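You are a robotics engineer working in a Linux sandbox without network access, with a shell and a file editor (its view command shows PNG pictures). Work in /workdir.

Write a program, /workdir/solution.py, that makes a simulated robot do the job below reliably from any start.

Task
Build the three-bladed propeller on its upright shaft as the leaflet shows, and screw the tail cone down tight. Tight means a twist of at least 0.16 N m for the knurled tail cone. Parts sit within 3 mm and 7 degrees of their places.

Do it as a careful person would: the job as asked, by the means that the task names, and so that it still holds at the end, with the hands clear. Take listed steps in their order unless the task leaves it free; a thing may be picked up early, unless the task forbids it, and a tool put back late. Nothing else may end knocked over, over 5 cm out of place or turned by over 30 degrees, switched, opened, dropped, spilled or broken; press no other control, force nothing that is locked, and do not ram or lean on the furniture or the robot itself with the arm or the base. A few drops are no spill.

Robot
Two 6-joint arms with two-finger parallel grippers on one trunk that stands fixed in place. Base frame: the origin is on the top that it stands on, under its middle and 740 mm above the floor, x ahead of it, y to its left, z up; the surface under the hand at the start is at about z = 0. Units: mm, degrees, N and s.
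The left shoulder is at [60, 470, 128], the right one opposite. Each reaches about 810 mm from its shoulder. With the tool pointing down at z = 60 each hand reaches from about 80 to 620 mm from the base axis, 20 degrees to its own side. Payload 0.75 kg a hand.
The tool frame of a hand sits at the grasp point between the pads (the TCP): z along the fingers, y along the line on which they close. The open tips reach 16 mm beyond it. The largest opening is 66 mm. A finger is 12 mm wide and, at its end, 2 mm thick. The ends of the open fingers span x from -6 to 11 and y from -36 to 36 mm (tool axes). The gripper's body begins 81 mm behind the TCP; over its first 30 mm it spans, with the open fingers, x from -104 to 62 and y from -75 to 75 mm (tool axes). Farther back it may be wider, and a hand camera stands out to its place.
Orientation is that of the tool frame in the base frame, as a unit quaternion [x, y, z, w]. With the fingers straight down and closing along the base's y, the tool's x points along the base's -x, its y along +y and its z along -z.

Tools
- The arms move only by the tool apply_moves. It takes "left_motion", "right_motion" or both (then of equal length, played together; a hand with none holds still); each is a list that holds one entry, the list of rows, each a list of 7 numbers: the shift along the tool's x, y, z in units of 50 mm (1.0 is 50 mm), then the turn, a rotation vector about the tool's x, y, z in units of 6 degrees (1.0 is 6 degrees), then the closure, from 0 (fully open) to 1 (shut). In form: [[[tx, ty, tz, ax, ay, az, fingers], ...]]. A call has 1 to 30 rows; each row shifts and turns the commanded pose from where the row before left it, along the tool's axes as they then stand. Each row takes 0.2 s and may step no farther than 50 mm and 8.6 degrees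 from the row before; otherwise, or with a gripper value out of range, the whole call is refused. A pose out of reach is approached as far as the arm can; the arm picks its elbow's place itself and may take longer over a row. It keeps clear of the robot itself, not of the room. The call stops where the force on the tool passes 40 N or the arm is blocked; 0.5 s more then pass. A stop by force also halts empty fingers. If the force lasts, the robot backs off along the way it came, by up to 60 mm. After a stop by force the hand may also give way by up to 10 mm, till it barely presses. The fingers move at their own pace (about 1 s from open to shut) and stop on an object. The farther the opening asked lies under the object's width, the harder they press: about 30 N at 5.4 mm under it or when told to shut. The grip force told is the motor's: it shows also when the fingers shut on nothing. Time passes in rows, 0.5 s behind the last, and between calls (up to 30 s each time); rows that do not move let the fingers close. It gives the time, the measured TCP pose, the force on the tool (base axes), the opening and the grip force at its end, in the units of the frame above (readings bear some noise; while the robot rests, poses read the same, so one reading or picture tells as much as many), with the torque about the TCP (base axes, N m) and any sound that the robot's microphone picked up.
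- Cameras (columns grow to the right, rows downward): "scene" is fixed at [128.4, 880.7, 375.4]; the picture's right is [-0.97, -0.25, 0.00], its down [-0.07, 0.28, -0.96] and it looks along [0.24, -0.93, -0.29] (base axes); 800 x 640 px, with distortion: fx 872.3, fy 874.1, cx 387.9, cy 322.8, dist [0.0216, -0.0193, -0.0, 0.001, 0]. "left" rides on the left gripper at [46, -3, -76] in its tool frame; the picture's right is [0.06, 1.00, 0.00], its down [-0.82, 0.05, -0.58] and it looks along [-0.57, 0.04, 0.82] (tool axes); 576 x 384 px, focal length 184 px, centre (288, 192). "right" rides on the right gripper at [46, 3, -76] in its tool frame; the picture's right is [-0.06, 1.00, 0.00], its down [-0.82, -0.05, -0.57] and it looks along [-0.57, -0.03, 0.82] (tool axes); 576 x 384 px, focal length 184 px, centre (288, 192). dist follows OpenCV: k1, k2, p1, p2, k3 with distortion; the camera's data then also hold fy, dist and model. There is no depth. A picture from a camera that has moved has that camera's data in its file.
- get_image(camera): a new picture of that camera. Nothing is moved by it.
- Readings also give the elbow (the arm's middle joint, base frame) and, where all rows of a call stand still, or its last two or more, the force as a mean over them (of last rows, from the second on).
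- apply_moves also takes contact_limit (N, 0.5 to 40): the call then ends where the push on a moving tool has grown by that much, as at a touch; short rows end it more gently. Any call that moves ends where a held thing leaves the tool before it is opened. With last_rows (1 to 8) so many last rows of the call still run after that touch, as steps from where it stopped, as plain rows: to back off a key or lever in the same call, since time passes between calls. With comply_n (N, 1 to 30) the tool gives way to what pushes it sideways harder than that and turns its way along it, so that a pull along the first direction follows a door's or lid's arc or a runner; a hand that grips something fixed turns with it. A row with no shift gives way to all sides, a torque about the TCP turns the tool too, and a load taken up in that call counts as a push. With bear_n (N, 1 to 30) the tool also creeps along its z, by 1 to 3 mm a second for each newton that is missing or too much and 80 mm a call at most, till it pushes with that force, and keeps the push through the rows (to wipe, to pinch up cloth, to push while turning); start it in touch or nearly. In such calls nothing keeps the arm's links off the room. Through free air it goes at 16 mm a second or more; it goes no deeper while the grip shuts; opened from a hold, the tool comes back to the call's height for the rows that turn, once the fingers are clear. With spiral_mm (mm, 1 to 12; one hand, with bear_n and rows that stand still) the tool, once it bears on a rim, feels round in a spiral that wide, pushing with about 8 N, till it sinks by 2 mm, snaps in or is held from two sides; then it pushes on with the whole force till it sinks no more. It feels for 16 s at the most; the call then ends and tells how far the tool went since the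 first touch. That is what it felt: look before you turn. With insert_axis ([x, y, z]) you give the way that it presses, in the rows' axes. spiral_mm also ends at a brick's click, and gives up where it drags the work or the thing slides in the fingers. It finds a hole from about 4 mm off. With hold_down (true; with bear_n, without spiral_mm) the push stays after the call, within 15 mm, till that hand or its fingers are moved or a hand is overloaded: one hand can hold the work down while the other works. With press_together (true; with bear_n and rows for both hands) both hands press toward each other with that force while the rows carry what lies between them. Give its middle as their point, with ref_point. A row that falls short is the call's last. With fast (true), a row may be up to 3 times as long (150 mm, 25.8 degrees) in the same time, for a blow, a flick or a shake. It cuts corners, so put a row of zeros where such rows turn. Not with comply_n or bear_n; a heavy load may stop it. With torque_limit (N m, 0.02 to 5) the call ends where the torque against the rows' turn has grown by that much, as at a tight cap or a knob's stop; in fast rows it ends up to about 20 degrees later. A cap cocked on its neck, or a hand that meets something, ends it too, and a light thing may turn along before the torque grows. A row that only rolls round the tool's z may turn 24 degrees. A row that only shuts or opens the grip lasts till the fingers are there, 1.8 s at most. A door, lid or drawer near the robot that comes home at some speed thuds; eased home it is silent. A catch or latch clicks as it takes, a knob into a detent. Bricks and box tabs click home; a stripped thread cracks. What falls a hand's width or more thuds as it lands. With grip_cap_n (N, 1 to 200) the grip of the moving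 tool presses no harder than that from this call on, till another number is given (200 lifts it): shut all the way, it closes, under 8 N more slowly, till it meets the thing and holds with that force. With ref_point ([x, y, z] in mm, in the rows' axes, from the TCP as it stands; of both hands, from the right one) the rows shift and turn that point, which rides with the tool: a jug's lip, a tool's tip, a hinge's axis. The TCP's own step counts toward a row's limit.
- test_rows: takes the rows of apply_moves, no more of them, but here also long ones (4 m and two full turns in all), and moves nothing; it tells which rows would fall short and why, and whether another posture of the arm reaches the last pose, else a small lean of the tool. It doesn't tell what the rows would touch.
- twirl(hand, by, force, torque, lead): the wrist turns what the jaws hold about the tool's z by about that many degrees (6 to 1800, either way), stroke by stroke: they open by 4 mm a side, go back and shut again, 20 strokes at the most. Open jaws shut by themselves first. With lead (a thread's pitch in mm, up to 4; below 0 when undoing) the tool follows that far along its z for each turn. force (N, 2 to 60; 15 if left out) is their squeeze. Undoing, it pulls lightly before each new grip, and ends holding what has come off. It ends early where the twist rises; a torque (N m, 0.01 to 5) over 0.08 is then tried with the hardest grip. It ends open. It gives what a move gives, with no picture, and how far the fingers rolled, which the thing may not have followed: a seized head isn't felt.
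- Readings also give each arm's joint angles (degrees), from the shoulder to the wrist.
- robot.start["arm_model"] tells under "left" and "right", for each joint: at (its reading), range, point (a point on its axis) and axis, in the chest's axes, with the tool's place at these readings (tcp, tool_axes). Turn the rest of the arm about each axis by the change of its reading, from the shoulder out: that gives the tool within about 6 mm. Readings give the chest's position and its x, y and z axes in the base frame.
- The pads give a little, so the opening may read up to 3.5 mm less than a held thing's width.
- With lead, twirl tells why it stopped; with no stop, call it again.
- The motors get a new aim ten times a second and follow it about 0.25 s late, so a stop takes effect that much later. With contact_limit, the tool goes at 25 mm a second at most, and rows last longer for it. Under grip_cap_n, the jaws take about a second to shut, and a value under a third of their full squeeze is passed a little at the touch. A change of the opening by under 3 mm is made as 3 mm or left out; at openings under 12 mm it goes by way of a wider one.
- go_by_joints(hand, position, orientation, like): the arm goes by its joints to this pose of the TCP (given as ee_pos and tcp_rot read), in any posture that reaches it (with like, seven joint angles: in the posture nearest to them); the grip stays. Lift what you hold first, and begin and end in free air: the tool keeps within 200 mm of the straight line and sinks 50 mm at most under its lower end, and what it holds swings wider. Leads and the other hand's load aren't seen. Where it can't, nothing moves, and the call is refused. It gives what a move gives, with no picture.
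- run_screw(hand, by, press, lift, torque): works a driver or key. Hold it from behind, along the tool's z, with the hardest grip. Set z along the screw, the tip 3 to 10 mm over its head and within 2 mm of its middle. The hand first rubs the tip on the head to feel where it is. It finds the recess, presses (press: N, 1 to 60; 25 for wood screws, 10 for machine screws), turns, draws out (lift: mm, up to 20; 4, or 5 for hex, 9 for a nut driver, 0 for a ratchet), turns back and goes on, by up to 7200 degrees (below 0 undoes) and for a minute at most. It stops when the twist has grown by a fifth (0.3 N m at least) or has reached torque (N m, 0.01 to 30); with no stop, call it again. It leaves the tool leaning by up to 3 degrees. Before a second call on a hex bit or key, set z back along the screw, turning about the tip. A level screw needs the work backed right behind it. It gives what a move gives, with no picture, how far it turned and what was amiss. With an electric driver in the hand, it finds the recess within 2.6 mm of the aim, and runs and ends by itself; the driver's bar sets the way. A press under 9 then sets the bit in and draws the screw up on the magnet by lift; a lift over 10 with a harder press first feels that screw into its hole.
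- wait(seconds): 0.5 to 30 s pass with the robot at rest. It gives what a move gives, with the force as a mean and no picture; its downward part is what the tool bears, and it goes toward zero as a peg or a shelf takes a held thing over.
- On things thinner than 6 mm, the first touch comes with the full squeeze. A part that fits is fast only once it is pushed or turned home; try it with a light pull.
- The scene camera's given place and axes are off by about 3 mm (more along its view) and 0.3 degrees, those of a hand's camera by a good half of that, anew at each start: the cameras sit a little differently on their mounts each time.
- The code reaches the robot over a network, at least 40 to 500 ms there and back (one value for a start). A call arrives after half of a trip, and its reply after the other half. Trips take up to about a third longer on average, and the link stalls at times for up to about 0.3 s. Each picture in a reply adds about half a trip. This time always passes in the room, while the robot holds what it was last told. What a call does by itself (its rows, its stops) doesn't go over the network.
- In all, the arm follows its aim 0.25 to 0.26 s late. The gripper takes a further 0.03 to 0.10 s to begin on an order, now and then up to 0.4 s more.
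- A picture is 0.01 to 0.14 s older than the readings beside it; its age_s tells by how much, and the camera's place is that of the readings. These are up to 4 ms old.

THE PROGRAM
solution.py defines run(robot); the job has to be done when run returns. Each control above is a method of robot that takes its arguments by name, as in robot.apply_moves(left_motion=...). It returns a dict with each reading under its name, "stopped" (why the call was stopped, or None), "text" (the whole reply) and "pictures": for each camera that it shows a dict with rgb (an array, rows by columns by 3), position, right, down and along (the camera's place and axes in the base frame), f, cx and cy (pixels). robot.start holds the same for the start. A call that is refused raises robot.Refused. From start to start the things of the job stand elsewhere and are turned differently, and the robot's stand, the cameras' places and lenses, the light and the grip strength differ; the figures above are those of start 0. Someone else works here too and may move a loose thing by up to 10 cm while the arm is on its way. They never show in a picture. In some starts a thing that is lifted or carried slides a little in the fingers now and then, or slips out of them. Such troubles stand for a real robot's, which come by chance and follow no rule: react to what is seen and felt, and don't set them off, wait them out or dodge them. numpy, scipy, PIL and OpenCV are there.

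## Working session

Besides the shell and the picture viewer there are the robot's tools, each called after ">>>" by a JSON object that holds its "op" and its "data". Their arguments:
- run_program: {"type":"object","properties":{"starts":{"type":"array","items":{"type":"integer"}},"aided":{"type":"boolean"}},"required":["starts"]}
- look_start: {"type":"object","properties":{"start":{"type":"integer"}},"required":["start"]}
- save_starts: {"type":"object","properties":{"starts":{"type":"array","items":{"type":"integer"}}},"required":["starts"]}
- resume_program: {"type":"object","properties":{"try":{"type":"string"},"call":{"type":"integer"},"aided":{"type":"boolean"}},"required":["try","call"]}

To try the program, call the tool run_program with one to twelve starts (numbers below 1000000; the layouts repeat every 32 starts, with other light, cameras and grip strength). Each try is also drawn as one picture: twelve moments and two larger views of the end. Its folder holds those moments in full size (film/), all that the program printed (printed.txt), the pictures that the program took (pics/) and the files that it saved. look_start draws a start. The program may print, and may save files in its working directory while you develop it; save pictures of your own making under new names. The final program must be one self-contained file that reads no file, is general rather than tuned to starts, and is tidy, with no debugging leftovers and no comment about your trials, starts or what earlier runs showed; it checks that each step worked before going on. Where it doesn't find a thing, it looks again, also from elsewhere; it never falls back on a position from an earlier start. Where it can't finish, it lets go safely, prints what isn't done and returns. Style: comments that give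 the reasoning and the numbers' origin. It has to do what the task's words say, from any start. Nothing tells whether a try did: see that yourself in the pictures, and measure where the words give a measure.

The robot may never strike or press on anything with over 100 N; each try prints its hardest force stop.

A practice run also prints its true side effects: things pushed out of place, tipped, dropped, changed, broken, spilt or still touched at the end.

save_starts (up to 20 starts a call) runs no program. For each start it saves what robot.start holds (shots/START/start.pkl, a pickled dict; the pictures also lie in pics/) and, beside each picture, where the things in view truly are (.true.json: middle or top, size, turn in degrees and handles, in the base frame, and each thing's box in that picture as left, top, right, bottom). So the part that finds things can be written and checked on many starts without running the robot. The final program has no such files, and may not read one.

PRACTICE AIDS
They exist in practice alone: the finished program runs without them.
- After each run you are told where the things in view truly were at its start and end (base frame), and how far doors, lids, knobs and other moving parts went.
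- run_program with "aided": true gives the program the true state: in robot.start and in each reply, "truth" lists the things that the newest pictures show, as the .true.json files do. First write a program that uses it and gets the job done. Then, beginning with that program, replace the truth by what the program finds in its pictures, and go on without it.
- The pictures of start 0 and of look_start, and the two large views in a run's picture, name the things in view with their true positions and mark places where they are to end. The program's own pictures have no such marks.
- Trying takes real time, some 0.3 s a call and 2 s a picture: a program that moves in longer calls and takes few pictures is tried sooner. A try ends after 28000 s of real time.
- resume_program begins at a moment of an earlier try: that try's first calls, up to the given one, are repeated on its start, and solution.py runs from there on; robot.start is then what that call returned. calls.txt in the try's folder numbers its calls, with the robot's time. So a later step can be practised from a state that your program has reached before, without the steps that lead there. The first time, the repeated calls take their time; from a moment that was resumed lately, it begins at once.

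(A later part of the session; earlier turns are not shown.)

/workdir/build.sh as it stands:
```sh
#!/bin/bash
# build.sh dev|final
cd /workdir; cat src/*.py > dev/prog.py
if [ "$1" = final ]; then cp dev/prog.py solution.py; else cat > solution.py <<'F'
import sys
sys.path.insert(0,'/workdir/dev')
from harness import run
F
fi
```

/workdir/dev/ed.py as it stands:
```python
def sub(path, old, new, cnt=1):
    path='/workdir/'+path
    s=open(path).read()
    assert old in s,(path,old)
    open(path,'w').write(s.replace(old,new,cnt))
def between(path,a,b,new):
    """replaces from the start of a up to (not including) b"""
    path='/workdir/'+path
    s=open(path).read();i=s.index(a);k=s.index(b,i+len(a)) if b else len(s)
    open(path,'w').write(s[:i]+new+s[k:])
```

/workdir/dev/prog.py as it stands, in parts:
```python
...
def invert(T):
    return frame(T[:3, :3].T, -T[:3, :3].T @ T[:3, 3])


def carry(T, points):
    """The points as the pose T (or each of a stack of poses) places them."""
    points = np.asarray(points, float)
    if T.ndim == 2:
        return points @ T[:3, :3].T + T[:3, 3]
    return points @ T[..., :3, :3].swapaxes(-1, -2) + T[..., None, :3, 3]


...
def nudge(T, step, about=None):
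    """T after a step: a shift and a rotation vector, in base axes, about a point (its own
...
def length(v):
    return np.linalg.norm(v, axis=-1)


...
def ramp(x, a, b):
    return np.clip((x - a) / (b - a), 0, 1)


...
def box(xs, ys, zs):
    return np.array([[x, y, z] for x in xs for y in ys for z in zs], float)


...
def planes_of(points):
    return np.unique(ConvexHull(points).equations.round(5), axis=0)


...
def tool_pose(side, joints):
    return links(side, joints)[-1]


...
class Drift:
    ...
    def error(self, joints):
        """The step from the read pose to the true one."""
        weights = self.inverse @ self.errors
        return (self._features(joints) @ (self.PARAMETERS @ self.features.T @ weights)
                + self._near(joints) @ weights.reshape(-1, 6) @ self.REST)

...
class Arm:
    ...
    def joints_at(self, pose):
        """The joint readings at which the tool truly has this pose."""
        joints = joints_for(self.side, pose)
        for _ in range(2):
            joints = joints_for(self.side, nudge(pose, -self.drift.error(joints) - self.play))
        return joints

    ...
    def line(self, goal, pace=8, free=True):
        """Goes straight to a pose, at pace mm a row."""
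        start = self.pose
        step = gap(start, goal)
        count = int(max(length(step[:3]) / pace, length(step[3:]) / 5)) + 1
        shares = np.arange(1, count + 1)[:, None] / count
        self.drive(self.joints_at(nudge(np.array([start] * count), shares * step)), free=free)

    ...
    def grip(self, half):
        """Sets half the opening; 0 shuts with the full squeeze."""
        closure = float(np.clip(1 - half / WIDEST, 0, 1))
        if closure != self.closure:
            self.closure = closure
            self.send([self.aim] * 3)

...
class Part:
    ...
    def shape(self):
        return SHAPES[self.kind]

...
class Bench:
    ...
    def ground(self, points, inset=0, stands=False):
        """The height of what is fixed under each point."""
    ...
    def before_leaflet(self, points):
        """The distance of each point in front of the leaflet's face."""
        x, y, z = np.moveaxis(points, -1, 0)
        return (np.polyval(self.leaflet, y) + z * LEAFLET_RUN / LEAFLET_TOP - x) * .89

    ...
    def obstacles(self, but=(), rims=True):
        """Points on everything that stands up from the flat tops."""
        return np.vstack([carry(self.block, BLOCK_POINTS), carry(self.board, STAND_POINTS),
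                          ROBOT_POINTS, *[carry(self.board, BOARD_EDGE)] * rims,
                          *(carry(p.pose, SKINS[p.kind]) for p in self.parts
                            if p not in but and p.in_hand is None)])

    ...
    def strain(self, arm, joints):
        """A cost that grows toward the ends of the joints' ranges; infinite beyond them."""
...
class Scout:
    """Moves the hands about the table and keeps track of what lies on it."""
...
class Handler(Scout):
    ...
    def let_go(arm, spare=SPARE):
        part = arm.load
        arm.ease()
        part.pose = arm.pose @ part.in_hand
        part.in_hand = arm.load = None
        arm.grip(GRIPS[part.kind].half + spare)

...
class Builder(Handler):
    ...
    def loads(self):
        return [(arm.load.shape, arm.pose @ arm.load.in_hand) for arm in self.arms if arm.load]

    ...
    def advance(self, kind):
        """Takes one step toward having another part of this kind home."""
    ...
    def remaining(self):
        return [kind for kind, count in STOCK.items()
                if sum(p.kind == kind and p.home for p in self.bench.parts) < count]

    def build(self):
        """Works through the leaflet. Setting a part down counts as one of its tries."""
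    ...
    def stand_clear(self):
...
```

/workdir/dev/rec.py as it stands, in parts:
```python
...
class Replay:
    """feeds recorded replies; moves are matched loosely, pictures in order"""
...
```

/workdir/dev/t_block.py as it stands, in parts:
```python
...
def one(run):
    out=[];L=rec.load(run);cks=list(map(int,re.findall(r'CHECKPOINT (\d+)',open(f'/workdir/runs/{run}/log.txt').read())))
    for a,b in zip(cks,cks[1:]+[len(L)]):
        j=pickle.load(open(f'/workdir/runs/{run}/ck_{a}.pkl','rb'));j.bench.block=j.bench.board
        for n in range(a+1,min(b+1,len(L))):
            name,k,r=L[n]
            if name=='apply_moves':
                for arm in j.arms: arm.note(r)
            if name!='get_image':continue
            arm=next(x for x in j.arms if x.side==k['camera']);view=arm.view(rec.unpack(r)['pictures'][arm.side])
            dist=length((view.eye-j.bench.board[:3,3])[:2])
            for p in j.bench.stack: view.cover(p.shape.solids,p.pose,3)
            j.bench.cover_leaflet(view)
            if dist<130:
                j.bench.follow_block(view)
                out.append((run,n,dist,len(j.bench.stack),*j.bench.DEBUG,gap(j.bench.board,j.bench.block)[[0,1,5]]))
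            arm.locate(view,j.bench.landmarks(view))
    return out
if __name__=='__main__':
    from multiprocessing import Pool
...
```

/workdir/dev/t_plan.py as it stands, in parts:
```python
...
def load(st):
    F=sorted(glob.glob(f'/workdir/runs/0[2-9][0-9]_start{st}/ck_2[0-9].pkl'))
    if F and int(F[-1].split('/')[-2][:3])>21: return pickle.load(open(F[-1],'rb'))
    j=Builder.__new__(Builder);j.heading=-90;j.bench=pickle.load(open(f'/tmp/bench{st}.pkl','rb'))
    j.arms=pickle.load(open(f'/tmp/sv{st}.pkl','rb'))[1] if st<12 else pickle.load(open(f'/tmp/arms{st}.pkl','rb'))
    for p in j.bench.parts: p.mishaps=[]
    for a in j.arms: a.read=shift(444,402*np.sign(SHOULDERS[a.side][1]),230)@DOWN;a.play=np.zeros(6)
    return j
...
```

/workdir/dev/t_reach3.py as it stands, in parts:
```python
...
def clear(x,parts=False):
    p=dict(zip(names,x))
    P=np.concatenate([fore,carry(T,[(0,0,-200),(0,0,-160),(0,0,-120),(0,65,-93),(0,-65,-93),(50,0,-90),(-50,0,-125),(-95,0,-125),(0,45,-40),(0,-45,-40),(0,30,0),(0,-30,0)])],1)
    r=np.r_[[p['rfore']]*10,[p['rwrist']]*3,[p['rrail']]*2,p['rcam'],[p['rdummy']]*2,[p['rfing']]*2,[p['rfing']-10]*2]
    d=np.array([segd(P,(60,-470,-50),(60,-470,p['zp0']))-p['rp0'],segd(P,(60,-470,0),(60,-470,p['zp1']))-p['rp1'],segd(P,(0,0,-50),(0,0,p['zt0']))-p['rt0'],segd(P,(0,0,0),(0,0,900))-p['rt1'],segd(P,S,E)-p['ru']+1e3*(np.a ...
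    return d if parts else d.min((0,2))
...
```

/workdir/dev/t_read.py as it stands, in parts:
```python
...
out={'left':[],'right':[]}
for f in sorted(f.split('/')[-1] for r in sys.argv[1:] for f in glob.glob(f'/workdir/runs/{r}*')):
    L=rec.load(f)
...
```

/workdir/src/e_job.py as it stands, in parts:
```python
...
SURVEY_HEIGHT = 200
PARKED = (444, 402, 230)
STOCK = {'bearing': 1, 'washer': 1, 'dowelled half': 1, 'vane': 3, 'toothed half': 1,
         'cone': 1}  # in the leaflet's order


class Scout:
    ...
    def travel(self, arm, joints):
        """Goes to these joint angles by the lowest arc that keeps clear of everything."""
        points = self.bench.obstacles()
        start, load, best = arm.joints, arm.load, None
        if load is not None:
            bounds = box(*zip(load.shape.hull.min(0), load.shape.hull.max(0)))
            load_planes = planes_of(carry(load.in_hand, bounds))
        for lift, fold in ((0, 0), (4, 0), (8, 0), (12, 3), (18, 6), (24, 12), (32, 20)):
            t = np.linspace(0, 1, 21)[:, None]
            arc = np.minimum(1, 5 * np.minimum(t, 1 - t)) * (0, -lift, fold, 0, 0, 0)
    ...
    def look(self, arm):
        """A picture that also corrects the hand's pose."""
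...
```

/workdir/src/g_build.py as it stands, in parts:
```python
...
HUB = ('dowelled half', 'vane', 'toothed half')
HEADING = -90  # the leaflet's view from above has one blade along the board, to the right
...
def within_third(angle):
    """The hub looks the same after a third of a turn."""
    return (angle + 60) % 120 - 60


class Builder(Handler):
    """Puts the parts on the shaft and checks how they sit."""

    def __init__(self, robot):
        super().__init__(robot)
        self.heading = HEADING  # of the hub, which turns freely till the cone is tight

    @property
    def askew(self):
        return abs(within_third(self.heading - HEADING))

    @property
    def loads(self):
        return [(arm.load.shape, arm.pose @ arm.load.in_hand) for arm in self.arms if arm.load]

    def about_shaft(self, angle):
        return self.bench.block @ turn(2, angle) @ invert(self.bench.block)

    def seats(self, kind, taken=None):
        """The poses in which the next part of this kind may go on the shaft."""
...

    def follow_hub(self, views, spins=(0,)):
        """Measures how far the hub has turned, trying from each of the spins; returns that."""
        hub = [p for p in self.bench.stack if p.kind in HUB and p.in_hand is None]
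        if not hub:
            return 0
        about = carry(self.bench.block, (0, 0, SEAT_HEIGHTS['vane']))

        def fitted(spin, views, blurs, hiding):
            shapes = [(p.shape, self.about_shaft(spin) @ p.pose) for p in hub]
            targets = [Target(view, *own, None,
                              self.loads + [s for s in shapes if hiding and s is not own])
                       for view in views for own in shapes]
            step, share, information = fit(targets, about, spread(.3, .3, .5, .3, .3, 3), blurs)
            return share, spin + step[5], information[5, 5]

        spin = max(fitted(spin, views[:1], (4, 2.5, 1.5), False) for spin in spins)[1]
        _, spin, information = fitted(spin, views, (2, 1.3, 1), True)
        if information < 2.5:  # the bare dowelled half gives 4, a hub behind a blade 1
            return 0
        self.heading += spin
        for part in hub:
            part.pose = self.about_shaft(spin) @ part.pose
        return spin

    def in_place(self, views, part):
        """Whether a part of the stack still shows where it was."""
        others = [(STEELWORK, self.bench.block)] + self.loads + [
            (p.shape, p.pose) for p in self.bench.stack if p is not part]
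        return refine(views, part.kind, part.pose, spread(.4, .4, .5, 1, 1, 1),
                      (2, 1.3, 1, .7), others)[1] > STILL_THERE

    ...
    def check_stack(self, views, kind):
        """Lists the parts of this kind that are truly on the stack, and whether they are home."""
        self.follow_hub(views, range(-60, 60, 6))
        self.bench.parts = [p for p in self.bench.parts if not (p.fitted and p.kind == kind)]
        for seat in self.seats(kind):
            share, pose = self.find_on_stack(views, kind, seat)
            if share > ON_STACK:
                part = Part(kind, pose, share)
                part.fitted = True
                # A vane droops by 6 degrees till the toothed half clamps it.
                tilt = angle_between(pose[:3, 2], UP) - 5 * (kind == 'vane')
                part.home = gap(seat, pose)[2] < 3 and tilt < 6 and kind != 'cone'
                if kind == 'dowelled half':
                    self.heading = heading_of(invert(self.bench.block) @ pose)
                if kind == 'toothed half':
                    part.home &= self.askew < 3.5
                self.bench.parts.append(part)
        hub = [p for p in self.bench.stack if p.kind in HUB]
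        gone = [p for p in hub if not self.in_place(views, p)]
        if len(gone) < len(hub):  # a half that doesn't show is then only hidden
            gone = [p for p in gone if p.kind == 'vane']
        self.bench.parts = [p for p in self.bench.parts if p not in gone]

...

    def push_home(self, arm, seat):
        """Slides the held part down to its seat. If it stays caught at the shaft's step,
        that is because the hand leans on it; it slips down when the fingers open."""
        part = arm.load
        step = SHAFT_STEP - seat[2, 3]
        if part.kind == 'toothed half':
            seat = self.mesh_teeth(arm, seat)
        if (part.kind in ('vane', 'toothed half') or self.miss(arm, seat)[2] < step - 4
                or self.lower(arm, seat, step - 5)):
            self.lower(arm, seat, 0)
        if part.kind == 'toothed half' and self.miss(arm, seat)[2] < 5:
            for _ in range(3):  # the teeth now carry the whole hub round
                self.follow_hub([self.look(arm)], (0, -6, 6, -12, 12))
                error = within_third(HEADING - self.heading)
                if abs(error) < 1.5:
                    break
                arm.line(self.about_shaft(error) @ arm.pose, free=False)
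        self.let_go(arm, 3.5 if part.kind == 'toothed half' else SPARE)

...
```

View /workdir/runs/034_start92/film.png

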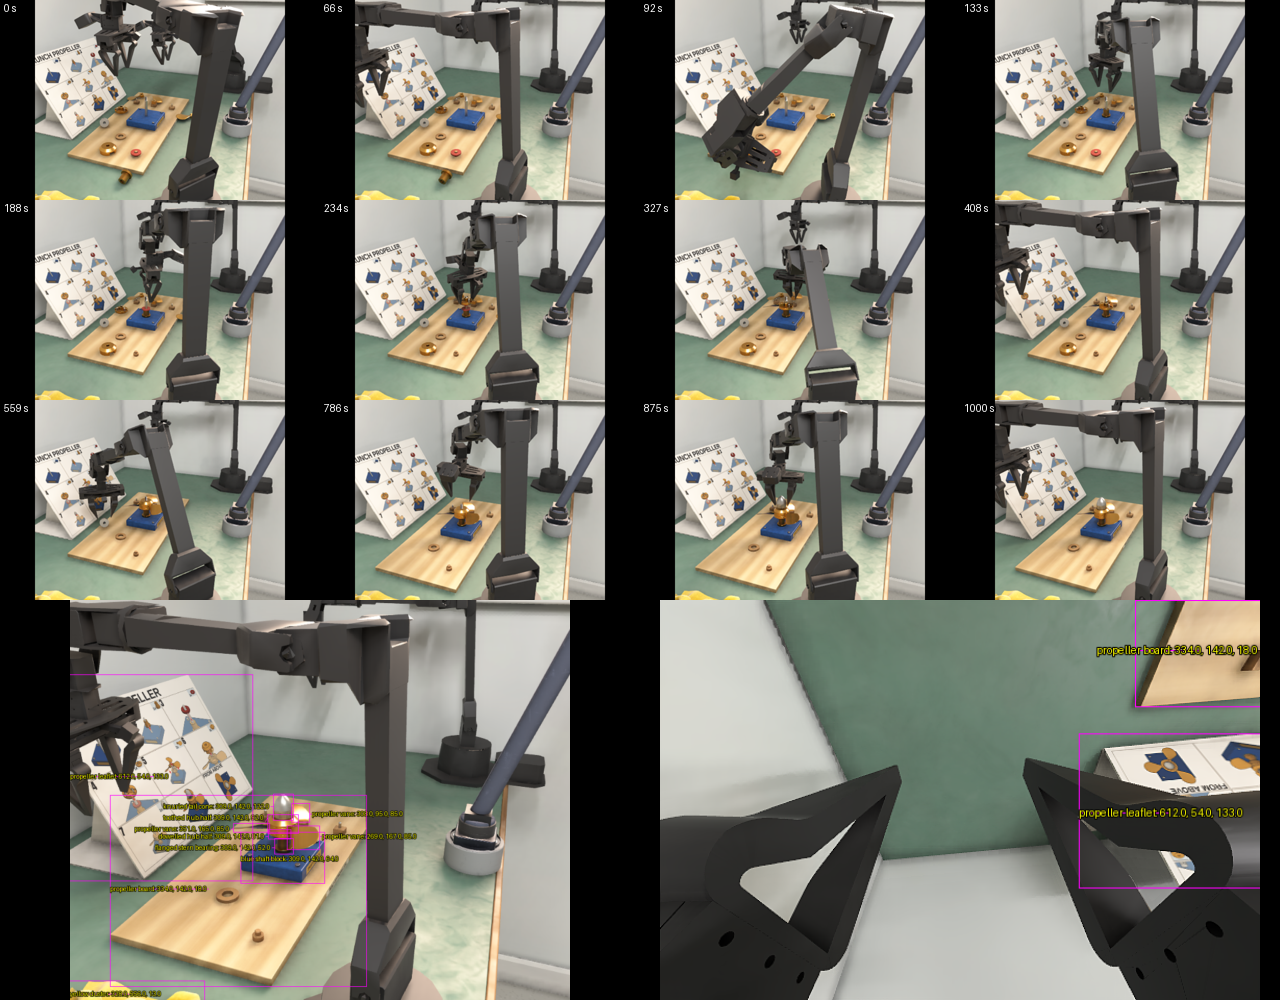

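```bash
cd /workdir/dev && cat > t_trav.py <<'E'
import sys,rec,pickle
import prog
from prog import *
np.set_printoptions(precision=0,suppress=True,linewidth=220)
run,ck,call=sys.argv[1],int(sys.argv[2]),int(sys.argv[3])
j=pickle.load(open(f'/workdir/runs/{run}/ck_{ck}.pkl','rb'));R=rec.Replay(run,ck)
for a in j.arms:a.robot=R
old=Scout.travel
def travel(self,arm,joints):
    if R.n>=call-1:
        pickle.dump((self.bench,arm.side,arm.joints,joints,arm.drift,arm.half,arm.load),open('/tmp/trav.pkl','wb'))
        points=self.bench.obstacles();start,load=arm.joints,arm.load
        print(start,joints)
        bounds = box(*zip(load.shape.hull.min(0), load.shape.hull.max(0)));load_planes = planes_of(carry(load.in_hand, bounds))
        for lift, fold in ((0, 0), (4, 0), (8, 0), (12, 3), (18, 6), (24, 12), (32, 20)):
            t = np.linspace(0, 1, 21)[:, None]
            arc = np.minimum(1, 5 * np.minimum(t, 1 - t)) * (0, -lift, fold, 0, 0, 0)
            path = start + t * (joints - start) + arc
            poses = nudge(tool_pose(arm.side, path), arm.drift.error(path))
            room = self.bench.room(poses, arm.half, points)
            r2=np.array([(carry(invert(T), points) @ load_planes[:, :3].T+ load_planes[:, 3]).max(1).min() for T in poses])
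            away = np.minimum(*(length(poses[:, :3, 3] - poses[end, :3, 3]) for end in (0, -1)))
            print(lift,room,'\n   ',r2,'\n   ',np.minimum(20, min(room[0], room[-1], 10) - 1 + away / 4),'\n   ',poses[:8,:3,3].ravel())
        raise SystemExit
    return old(self,arm,joints)
Scout.travel=travel
j.advance(j.remaining()[0])
E
python t_trav.py 034_start83 338 359
```

```text
[-35.  56.  46. -56.  82. 124.] [-84.  48.  57.  18. 107.  23.]
0 [  9.  10.  -6. -15. -21. -27. -33. -37. -40. -42. -43. -16. -16. -16. -12.  -5.  -1.   1.  14.  26.  18.] 
    [ 12.  10.   0. -12.  -8.  -0.   3.   8.   5.  -0.  -4.  -7.  -3.  -5.  -9.  -9.   0.   9.  17.  25.  30.] 
    [ 8. 14. 20. 20. 20. 20. 20. 20. 20. 20. 20. 20. 20. 20. 20. 20. 19. 16. 14. 11.  8.] 
    [432.   2.  59. 411.  -2.  52. 390.  -6.  45. 371.  -7.  38. 352.  -8.  33. 334.  -8.  28. 317.  -7.  23. 301.  -5.  20.]
4 [  9.   8.  -6.  -6.  -8.  -6.  -6. -11. -12. -12. -12. -11. -10. -11. -11. -10.  -1.   7.  18.  28.  18.] 
    [ 12.   8.  -2.  -5.  -4.  -5. -11. -11.  -2.  -3.  -8. -10.  -4.   5.   7.   7.   9.  15.  20.  25.  30.] 
    [ 8. 14. 19. 20. 20. 20. 20. 20. 20. 20. 20. 20. 20. 20. 20. 20. 18. 15. 13. 10.  8.] 
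    [432.   2.  59. 412.  -3.  62. 392.  -7.  64. 373. -10.  68. 355. -12.  71. 338. -12.  66. 321. -11.  61. 305. -10.  57.]
8 [ 9.  4. -4. -0.  2. -2. -4. -5. -7. -9. -6. -5. -5. -6. -4.  3. 14. 19. 22. 29. 18.] 
    [ 12.   6.  -6.  -6.   0. -13. -14. -14. -16. -15. -16. -14. -15. -14.  -3.   8.  19.  25.  23.  26.  30.] 
    [ 8. 14. 20. 20. 20. 20. 20. 20. 20. 20. 20. 20. 20. 20. 20. 20. 20. 18. 15. 11.  8.] 
    [432.   2.  59. 413.  -4.  72. 394.  -8.  84. 375. -12.  97. 357. -14. 110. 340. -14. 104. 323. -14.  99. 307. -13.  94.]
12 [ 9.  1. -0.  7. 16.  7. -0. -4. -2. -0. -1. -1. -1.  2.  9. 19. 28. 28. 27. 30. 18.] 
    [ 12.   5.  -4.   4.   7.  -4.  -9. -11.  -5.  -6.  -6.  -6.  -5.   2.  11.  21.  30.  32.  32.  27.  30.] 
    [ 8. 15. 20. 20. 20. 20. 20. 20. 20. 20. 20. 20. 20. 20. 20. 20. 20. 20. 17. 12.  8.] 
    [432.   2.  59. 412.  -3.  78. 391.  -6.  96. 371.  -8. 114. 351.  -8. 133. 334.  -8. 126. 317.  -7. 121. 302.  -6. 116.]
18 [ 9.  3. 12. 24. 30. 30. 27. 20. 23. 28. 30. 29. 30. 30. 30. 30. 30. 30. 30. 30. 18.] 
    [12.  3.  9. 24. 35. 22. 13. 17. 20. 16. 15. 15. 17. 25. 33. 40. 45. 41. 41. 30. 30.] 
    [ 8. 18. 20. 20. 20. 20. 20. 20. 20. 20. 20. 20. 20. 20. 20. 20. 20. 20. 20. 14.  8.] 
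    [432.   2.  59. 411.  -2.  89. 388.  -4. 118. 366.  -3. 146. 343.   1. 173. 326.   1. 167. 310.   1. 161. 295.   3. 156.]
24 [ 9.  4. 18. 30. 30. 30. 30. 30. 30. 30. 30. 30. 30. 30. 30. 30. 30. 30. 30. 30. 18.] 
    [12. -0. 17. 30. 52. 38. 40. 41. 33. 32. 31. 36. 44. 50. 55. 59. 62. 51. 46. 35. 30.] 
    [ 8. 19. 20. 20. 20. 20. 20. 20. 20. 20. 20. 20. 20. 20. 20. 20. 20. 20. 20. 16.  8.] 
    [432.   2.  59. 408.   0.  96. 382.   2. 131. 354.   8. 164. 327.  17. 196. 311.  18. 189. 296.  19. 183. 281.  22. 178.]
32 [ 9.  5. 24. 30. 30. 30. 30. 30. 30. 30. 30. 30. 30. 30. 30. 30. 30. 30. 30. 30. 18.] 
    [12.  3. 29. 48. 71. 68. 68. 59. 56. 59. 68. 75. 80. 83. 85. 85. 89. 66. 52. 41. 30.] 
    [ 8. 20. 20. 20. 20. 20. 20. 20. 20. 20. 20. 20. 20. 20. 20. 20. 20. 20. 20. 18.  8.] 
    [432.   2.  59. 404.   4. 105. 372.  11. 148. 338.  23. 187. 303.  41. 222. 288.  43. 215. 274.  46. 209. 261.  49. 203.]
```

```bash
cd /workdir/dev && cp prog.py prog034.py && cat > t_routes.py <<'E'
# collects every travel of the recorded runs -> /tmp/routes.pkl
import sys,rec,pickle,glob,re,copy,io,contextlib
import prog
from prog import *
OUT=[]
old=Scout.travel
def travel(self,arm,joints):
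    r=arm.robot
    if length(joints-arm.joints)>1:
        ms=[(p,p.mishaps) for p in self.bench.parts]
        for p,_ in ms:p.mishaps=[]
        arm.robot=None;OUT.append((RUN,r.n,pickle.dumps((self.bench,arm,joints))));arm.robot=r
        for p,m in ms:p.mishaps=m
    return old(self,arm,joints)
Scout.travel=travel
def one(run):
    global RUN
    RUN=run;OUT.clear()
    ck=int(re.findall(r'CHECKPOINT (\d+)',open(f'/workdir/runs/{run}/log.txt').read())[0])
    j=pickle.load(open(f'/workdir/runs/{run}/ck_{ck}.pkl','rb'));R=rec.Replay(run,ck)
    for a in j.arms:a.robot=R
    try: j.build();j.stand_clear()
    except BaseException as e: print(run,R.n,repr(e))
    print(run,R.n,len(R.L),len(OUT),flush=True)
    return list(OUT)
if __name__=='__main__':
    from multiprocessing import Pool
    cv2.setNumThreads(1)
    with Pool(2) as p: res=sum(p.map(one,sorted(f.split('/')[-1] for r in sys.argv[1:] for f in glob.glob(f'/workdir/runs/{r}*')),1),[])
    pickle.dump(res,open('/tmp/routes.pkl','wb'))
E
export OMP_NUM_THREADS=1 OPENBLAS_NUM_THREADS=1; time timeout 570 python t_routes.py 034_start83 034_start87 034_start9[0-5]; ls -la /tmp/routes.pkl
```

```text
Starting over on a part: stopped in row 5 (left hand): the force on the tool passed its limit at 40 N (the readings are from after the stop)
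034_start83 558 559 81
034_start87 576 577 70
034_start90 493 494 70
034_start91 499 500 64
Starting over on a part: the board is not where it was
Starting over on a part: the wrist is at the end of its range
034_start92 631 632 104
Starting over on a part: stopped in row 7 (right hand): the held thing left the tool
034_start93 626 627 96
Starting over on a part: the toothed half has moved
034_start95 547 548 86
Starting over on a part: stopped in row 6 (left hand): the held thing left the tool
Starting over on a part: stopped in row 6 (left hand): the held thing left the tool
Starting over on a part: stopped in row 6 (left hand): the held thing left the tool
034_start94 707 708 127
-rw-r--r-- 1 agent agent 1494437721 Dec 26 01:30 /tmp/routes.pkl
real	5m13.609s
user	9m34.439s
sys	0m6.788s
```

```bash
cd /workdir && awk -F'[][ ]' '($2>=125 && $2<=150) || ($2>=280 && $2<=297) || ($2>=370 && $2<=388)' runs/034_start94/log.txt | cut -c1-150; grep -B6 -A3 TROUBLE runs/034_start97/log.txt runs/034_start93/log.txt runs/034_start95/log.txt -h | cut -c1-130
```

```text
[130 210s] on_stack washer 0.81 [-0.1  0.1  0.5 -3.5 -0.6  0.1]
[130 210s] stack [('wash', True)]
[130 210s] CHECKPOINT 130 dowelled half
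[131 210s] === PLAN dowelled half left cost 1.6 at [424.  -0.  13.] lean 12 grip 10
[135 210s] sight dowelled half 1.06 [424.   -0.   12.8] tilt 1.1 xhead -179.4 zhead 68
[136 210s] === PLAN dowelled half left cost 2.1 at [424.  -0.  13.] lean 11 grip 10
[144 244s] grip left 0 -> 25.9 24.0
[146 244s] gauge 0.52 [ 4.8  0.2 17.5] [0. 0. 0.]
[146 244s] picked True lean 9 grip 10
[146 244s] start_on
[147 249s] STOP stopped in row 6 (left hand): the held thing left the tool; the commanded pose is now the measured one []
[147 249s] TROUBLE stopped in row 6 (left hand): the held thing left the tool
[147 249s] RECOVER dowelled half 0
[147 249s] CHECKPOINT 147 recover
[283 470s] settle False [-0.4  0.1 -1.8 -0.4 -0.5  0.2]
[289 478s] settle False [-0.1  0.4  2.9 -0.1 -0.2  0.2]
[294 484s] grip left 0 -> 8.4 23.9
[295 486s] STOP stopped in row 6 (left hand): the held thing left the tool; the commanded pose is now the measured one []
[295 486s] TROUBLE stopped in row 6 (left hand): the held thing left the tool
[295 486s] RECOVER vane 0
[295 486s] CHECKPOINT 295 recover
[370 588s] hub 0.5 -> -88.2
[370 588s] on_stack vane 0.79 [ 0.5  0.2  0.3  3.5 -0.3 -0.9]
[370 588s] on_stack vane 0.60 [ 0.1  0.1  0.5  0.7  3.8 -0.3]
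[370 588s] on_stack vane 0.13 [ 0.4 -0.1 -1.2  0.3 -0.9  0.1]
[370 588s] stack [('vane', True), ('vane', True)]
[370 588s] CHECKPOINT 370 vane
[372 588s] === PLAN vane left cost 7.1 at [342. -60.  31.] lean 17 grip 16
[376 588s] sight vane 1.21 [341.4 -59.8  31.7] tilt 3.9 xhead -95.7 zhead -108
[377 588s] === PLAN vane left cost 5.3 at [341. -60.  32.] lean 14 grip 16
[385 629s] grip left 0 -> 8.35 23.7
[386 631s] STOP stopped in row 6 (left hand): the held thing left the tool; the commanded pose is now the measured one []
[386 631s] TROUBLE stopped in row 6 (left hand): the held thing left the tool
[386 631s] RECOVER vane 1
[386 631s] CHECKPOINT 386 recover
[253 457s] CHECKPOINT 253 vane
[255 457s] === PLAN vane left cost 0.6 at [145. -11.  11.] lean 18 grip 0
[259 457s] sight vane 1.12 [144.9 -12.8  10. ] tilt 18.0 xhead -59.5 zhead 4
[260 457s] === PLAN vane left cost 0.7 at [145. -13.  10.] lean 16 grip 10
[269 486s] grip left 0 -> 7.85 23.5
[270 489s] STOP stopped in row 7 (left hand): the held thing left the tool; the commanded pose is now the measured one []
[270 489s] TROUBLE stopped in row 7 (left hand): the held thing left the tool
[270 489s] RECOVER vane 0
[270 489s] CHECKPOINT 270 recover
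[281 489s] hub 0.2 -> -89.8
--
[339 588s] CHECKPOINT 339 toothed half
[341 588s] === PLAN toothed half left cost 0.4 at [431. 110.  13.] lean 1 grip 0
[349 588s] sight toothed half 1.19 [430.7 109.9  12.2] tilt 0.2 xhead 10.9 zhead -87
[350 588s] === PLAN toothed half left cost 0.1 at [431. 110.  12.] lean 0 grip 0
[359 637s] grip left 0 -> 25.9 23.6
[360 639s] STOP stopped in row 9 (left hand): the held thing left the tool; the commanded pose is now the measured one []
[360 639s] TROUBLE stopped in row 9 (left hand): the held thing left the tool
[360 639s] RECOVER toothed half 0
[360 639s] CHECKPOINT 360 recover
[371 639s] hub 0.2 -> -90.9
--
[379 660s] === PLAN cone right cost 0.4 at [192. -89.   1.] lean 0 grip 0
[388 687s] grip right 0 -> 15.25 33.3
[390 687s] gauge 0.41 [ 0.7 -0.  19. ] [0. 0. 0.]
[390 687s] picked True lean 1 grip 0
[390 687s] start_on
[391 693s] STOP stopped in row 7 (right hand): the held thing left the tool; the commanded pose is now the measured one []
[391 693s] TROUBLE stopped in row 7 (right hand): the held thing left the tool
[391 693s] RECOVER cone 0
[391 693s] CHECKPOINT 391 recover
[401 693s] hub -0.1 -> -91.2
--
[282 480s] on_stack vane 0.63 [ 0.2 -0.   1.7 -2.8 -3.4 -0.7]
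[282 480s] stack [('vane', True), ('vane', True), ('vane', True)]
[282 480s] CHECKPOINT 282 toothed half
[284 480s] === PLAN toothed half left cost 2.4 at [422.  37.  11.] lean 20 grip 20
[292 480s] sight toothed half 1.09 [421.2  37.4  12.4] tilt 0.9 xhead -75.4 zhead -86
[293 480s] === PLAN toothed half left cost 1.3 at [421.  37.  12.] lean 19 grip 20
[296 480s] TROUBLE the toothed half has moved
[296 480s] RECOVER toothed half 0
[296 480s] CHECKPOINT 296 recover
[307 480s] hub -0.4 -> -89.0
```

```bash
cd /workdir/dev && cat > t_routes2.py <<'E'
import pickle,os
from prog import *
res=pickle.load(open('/tmp/routes.pkl','rb'));out=[]
while res:
    run,n,b=res.pop(0);bench,arm,joints=pickle.loads(b)
    d=arm.drift;d.errors=d.inverse@d.errors;d.noise=None
    import scipy.sparse as sp
    d.inverse=sp.identity(len(d.errors),format='csr')
    out.append((run,n,bench,arm,joints))
pickle.dump(out,open('/workdir/runs/routes.pkl','wb'));os.remove('/tmp/routes.pkl')
E
python t_routes2.py; ls -la ../runs/routes.pkl; cat > t_routes3.py <<'E'
import pickle,time
from prog import *
def spare_of(bench,arm,path,points,load_planes):
    load=arm.load
    poses = nudge(tool_pose(arm.side, path), arm.drift.error(path))
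    room = bench.room(poses, arm.half, points)
    if load is not None:
        corners = carry(poses @ load.in_hand, load.shape.hull)
        room = np.minimum.reduce([room, (corners[..., 2] - bench.ground(corners)).min(1),bench.before_leaflet(corners).min(1),
            [(carry(invert(T), points) @ load_planes[:, :3].T+ load_planes[:, 3]).max(1).min() for T in poses]])
    away = np.minimum(*(length(poses[:, :3, 3] - poses[end, :3, 3]) for end in (0, -1)))
    return (room - np.minimum(20, min(room[0], room[-1], 10) - 1 + away / 4)).min(),room.min(),room[0],room[-1]
def one(i):
    run,n,bench,arm,joints=R[i]
    points=bench.obstacles();start,load=arm.joints,arm.load;lp=None
    if load is not None: lp=planes_of(carry(load.in_hand, box(*zip(load.shape.hull.min(0), load.shape.hull.max(0)))))
    out=[]
    for holds,N in (((0,),21),((0,.2),26)):
        best=None
        for lift, fold in ((0, 0), (4, 0), (8, 0), (12, 3), (18, 6), (24, 12), (32, 20)):
            for hold in holds:
                if hold and not lift: continue
                t = np.linspace(0, 1, N)[:, None]
                arc = np.minimum(1, 5 * np.minimum(t, 1 - t)) * (0, -lift, fold, 0, 0, 0)
                s=spare_of(bench,arm,start + ramp(t,hold,1-hold) * (joints - start) + arc,points,lp)
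                if best is None or s[0]>best[0]: best=(*s,lift,hold)
                if s[0]>=0:break
            if s[0]>=0:break
        out.append(best)
    return out
R=pickle.load(open('/workdir/runs/routes.pkl','rb'))
if __name__=='__main__':
    from multiprocessing import Pool
    np.set_printoptions(precision=1,suppress=True,linewidth=220)
    with Pool(2) as p: res=np.array(p.map(one,range(len(R))))
    print(len(res),(res[:,:,0]<0).sum(0),(res[:,:,0]<-5).sum(0))
    for r,o in zip(R,res):
        if o[:,0].min()<-2: print(r[0],r[1],r[3].side[0],r[3].load and r[3].load.kind,o[0],o[1])
E
time python t_routes3.py
```

```text
-rw-r--r-- 1 agent agent 34498531 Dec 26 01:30 ../runs/routes.pkl
698 [3 1] [2 0]
034_start83 358 l cone [-14.8   2.8   9.3  18.2  18.    0. ] [-3.6  9.3  9.3 18.2 24.   0.2]
034_start93 360 r cone [-9.8 10.2 19.2 19.6 24.   0. ] [ 5.8 19.2 19.2 19.6 24.   0.2]
034_start94 529 l cone [-3.4 16.  16.  22.2 32.   0. ] [ 3.9 16.  16.  22.2 18.   0.2]
real	0m9.622s
user	0m16.760s
sys	0m0.199s
```

```bash
cd /workdir && cat > /tmp/e4.py <<'E'
import sys;sys.path.insert(0,'/workdir/dev')
from ed import *
f='src/e_job.py'
sub(f,"""        for lift, fold in ((0, 0), (4, 0), (8, 0), (12, 3), (18, 6), (24, 12), (32, 20)):
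            t = np.linspace(0, 1, 21)[:, None]
            arc = np.minimum(1, 5 * np.minimum(t, 1 - t)) * (0, -lift, fold, 0, 0, 0)
            path = start + t * (joints - start) + arc
""","""        t = np.linspace(0, 1, 26)[:, None]
        for (lift, fold), steep in itertools.product(ARCS, (0, .2)):
            arc = np.minimum(1, 5 * np.minimum(t, 1 - t)) * (0, -lift, fold, 0, 0, 0)
            path = start + ramp(t, steep, 1 - steep) * (joints - start) + arc
""")
sub(f,'''"""Goes to these joint angles by the lowest arc that keeps clear of everything."""''','''"""Goes to these joint angles by the lowest arc that keeps clear of everything. A
        steep one first goes straight up, and comes straight down at the end."""''')
sub(f,"""PARKED = (444, 402, 230)
""","""PARKED = (444, 402, 230)
# How far the shoulder lifts and the elbow folds to take the hand over what is in its way.
ARCS = ((0, 0), (4, 0), (8, 0), (12, 3), (18, 6), (24, 12), (32, 20))
""")
f='src/g_build.py'
sub(f,"""    def about_shaft(self, angle):""","""    @property
    def hub(self):
        return [p for p in self.bench.stack if p.kind in HUB and p.in_hand is None]

    def about_shaft(self, angle):""")
sub(f,"""    def follow_hub(self, views, spins=(0,)):
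        \"\"\"Measures how far the hub has turned, trying from each of the spins; returns that.\"\"\"
        hub = [p for p in self.bench.stack if p.kind in HUB and p.in_hand is None]
        if not hub:
""","""    def note_spin(self, spin):
        self.heading += spin
        for part in self.hub:
            part.pose = self.about_shaft(spin) @ part.pose

    def follow_hub(self, views, spins=(0,)):
        \"\"\"Measures how far the hub has turned, trying from each of the spins; returns that.\"\"\"
        if not self.hub:
""")
sub(f,"@ p.pose) for p in hub]\n            targets","@ p.pose) for p in self.hub]\n            targets")
sub(f,"""        self.heading += spin
        for part in hub:
            part.pose = self.about_shaft(spin) @ part.pose
        return spin
""","""        self.note_spin(spin)
        return spin
""")
sub(f,"""        hub = [p for p in self.bench.stack if p.kind in HUB]
        gone = [p for p in hub if not self.in_place(views, p)]
        if len(gone) < len(hub):""","""        gone = [p for p in self.hub if not self.in_place(views, p)]
        if len(gone) < len(self.hub):""")
between(f,"            for _ in range(3):  # the teeth now carry","        self.let_go(arm, 3.5","            self.point_blade(arm)\n")
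sub(f,"    def push_home(self, arm, seat):",'''    def point_blade(self, arm):
        """Turns the hub to the leaflet's heading by the held toothed half, whose teeth
        carry it round. What the wrist's range leaves over is for another grip."""
        for _ in range(6):
            self.follow_hub([self.look(arm)], (0, -6, 6, -12, 12))
            spin = np.clip(within_third(HEADING - self.heading), -15, 15)
            goal = self.about_shaft(spin) @ arm.pose
            if abs(spin) < 1.5 or np.isinf(self.bench.strain(arm, arm.joints_at(goal))):
                break
            arm.line(goal, free=False)
            self.note_spin(spin)

    def push_home(self, arm, seat):''')
E
python /tmp/e4.py && ./build.sh dev && awk 'length>100{print FILENAME": "FNR}' src/*.py; python -c "import sys;sys.path.insert(0,'dev');import prog"; echo "034_start92 458" > dev/resume.txt; grep -n "hub" runs/034_start83/log.txt | tail -22 | cut -c1-60 | tr '\n' ';'
```

```text
130:[229 390s] hub 0.1 -> -90.0;141:[244 426s] hub -1.3 -> -91.3;156:[268 463s] hub 0.4 -> -90.9;167:[283 489s] hub 1.0 -> -89.9;183:[316 561s] hub -0.1 -> -90.0;186:[320 561s] hub -0.0 -> -90.0;200:[330 581s] hub 1.2 -> -88.7;201:[338 581s] hub -0.2 -> -88.9;218:[376 651s] hub 15.8 -> -73.1;233:[419 751s] hub -1.1 -> -74.2;234:[421 751s] hub -15.5 -> -89.7;235:[429 751s] hub 0.0 -> -89.7;255:[466 826s] hub 0.5 -> -89.2;259:[474 845s] hub -0.0 -> -89.2;264:[485 869s] hub -0.0 -> -89.3;268:[494 889s] hub 0.0 -> -89.3;273:[504 912s] hub 2.4 -> -86.8;278:[514 935s] hub -0.1 -> -86.9;282:[522 954s] hub 0.0 -> -86.9;286:[528 970s] hub 0.0 -> -86.9;292:[538 989s] hub 0.1 -> -86.8;297:[555 1008s] hub -0.3 -> -87.2;
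```

>>> {"op": "resume_program", "data": {"try": "034_start92", "call": 458}}

```text
start 92: the program ran to its end; ended at 959 s after 149 calls; force stops 0; side effects: none; picture: runs/035_start92/film.png
truly, at the start (base frame, mm): flanged stern bearing middle [257.0, 383.0, 14.0], turned -167.0 degrees; red thrust washer middle [270.0, 280.0, 22.0], turned -90.0 degrees; dowelled hub half middle [449.0, 27.0, 23.0], turned 45.0 degrees; propeller vane middle [194.0, -24.0, 12.0], turned 34.0 degrees; propeller vane middle [343.0, -97.0, 30.0], turned -90.0 degrees; propeller vane middle [453.0, -121.0, 17.0], turned 34.0 degrees; toothed hub half middle [360.0, 290.0, 22.0], turned -90.0 degrees; knurled tail cone middle [454.0, 151.0, 26.0], turned -22.0 degrees; blue shaft block middle [320.0, 75.0, 64.0], turned -90.0 degrees; propeller board middle [345.0, 75.0, 18.0], turned -90.0 degrees; propeller leaflet middle [612.0, 54.0, 133.0], turned -90.0 degrees; yellow duster middle [328.0, 556.0, 13.0], its own corners [[216.0, 480.0, 1.0], [433.0, 486.0, 1.0], [429.0, 641.0, 1.0], [228.0, 640.0, 1.0]], 40% lying open
truly, at the end (base frame, mm): flanged stern bearing middle [309.0, 143.0, 52.0], turned 41.0 degrees; dowelled hub half middle [309.0, 143.0, 81.0], turned 28.0 degrees; propeller vane middle [350.0, 166.0, 85.0], turned 30.0 degrees; propeller vane middle [308.0, 96.0, 85.0], turned -91.0 degrees; propeller vane middle [269.0, 167.0, 85.0], turned 150.0 degrees; toothed hub half middle [309.0, 143.0, 92.0], turned -91.0 degrees; knurled tail cone middle [309.0, 143.0, 122.0], turned 125.0 degrees; yellow duster middle [328.0, 556.0, 13.0], its own corners [[216.0, 479.0, 1.0], [433.0, 486.0, 1.0], [429.0, 641.0, 1.0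], [228.0, 640.0, 1.0]], 40% lying open; blue shaft block middle [309.0, 143.0, 64.0], turned -91.0 degrees; propeller board middle [334.0, 142.0, 18.0], turned -91.0 degrees; propeller leaflet middle [612.0, 54.0, 133.0], turned -90.0 degrees
BUILT
```

```bash
cd /workdir; ls; cat build.sh; wc -l src/*.py; cat dev/resume.txt 2>/dev/null; ls dev | head -100
```

```text
bak
build.sh
dev
lay.py
pics
runs
shots
solution.py
src
start0
#!/bin/bash
# build.sh dev|final
cd /workdir; cat src/*.py > dev/prog.py
if [ "$1" = final ]; then cp dev/prog.py solution.py; else cat > solution.py <<'F'
import sys
sys.path.insert(0,'/workdir/dev')
from harness import run
F
fi
   285 src/a_geom.py
   345 src/b_vision.py
   391 src/c_arm.py
   232 src/d_bench.py
   232 src/d_plan.py
   282 src/e_job.py
   144 src/f_work.py
   435 src/g_build.py
  2346 total
034_start92 458
A.pkl
L0.pkl
S_bearing.pkl
S_cone.pkl
S_dowelled.pkl
S_toothed.pkl
S_vane.pkl
S_washer.pkl
T_bearing1.pkl
T_cone1.pkl
T_dowelled1.pkl
T_toothed1.pkl
T_vane-1.pkl
T_vane1.pkl
T_washer1.pkl
__pycache__
aims.py
calls.py
collect.py
dbg.py
ed.py
exp.py
exp_build.py
harness.py
jt.py
jumps.py
kin.py
o1.txt
o2.txt
parts.py
prog.py
prog034.py
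ratios.py
rec.py
resume.txt
sheet.py
shp.py
sum.sh
t1.py
t10.py
t11.py
t12.py
t13.py
t14.py
t15.py
t16.py
t2.py
t20.py
t21.py
t22.py
t23.py
t24.py
t25.py
t3.py
t4.py
t5.py
t6.py
t7.py
t8.py
t9.py
t_bias.py
t_block.py
t_close.py
t_elbow.py
t_entry.py
t_fric.py
t_fric2.py
t_gather.py
t_gather2.py
t_gauge.py
t_gauge0.py
t_hub.py
t_lift.py
t_lower.py
t_pic.py
t_plan.py
t_reach.py
t_reach2.py
t_reach3.py
t_reach4.py
t_read.py
t_routes.py
t_routes2.py
t_routes3.py
t_short.py
t_snug.py
t_stock.py
t_stray.py
t_stray2.py
t_survey.py
t_trav.py
t_why.py
vis.py
vs.py
```

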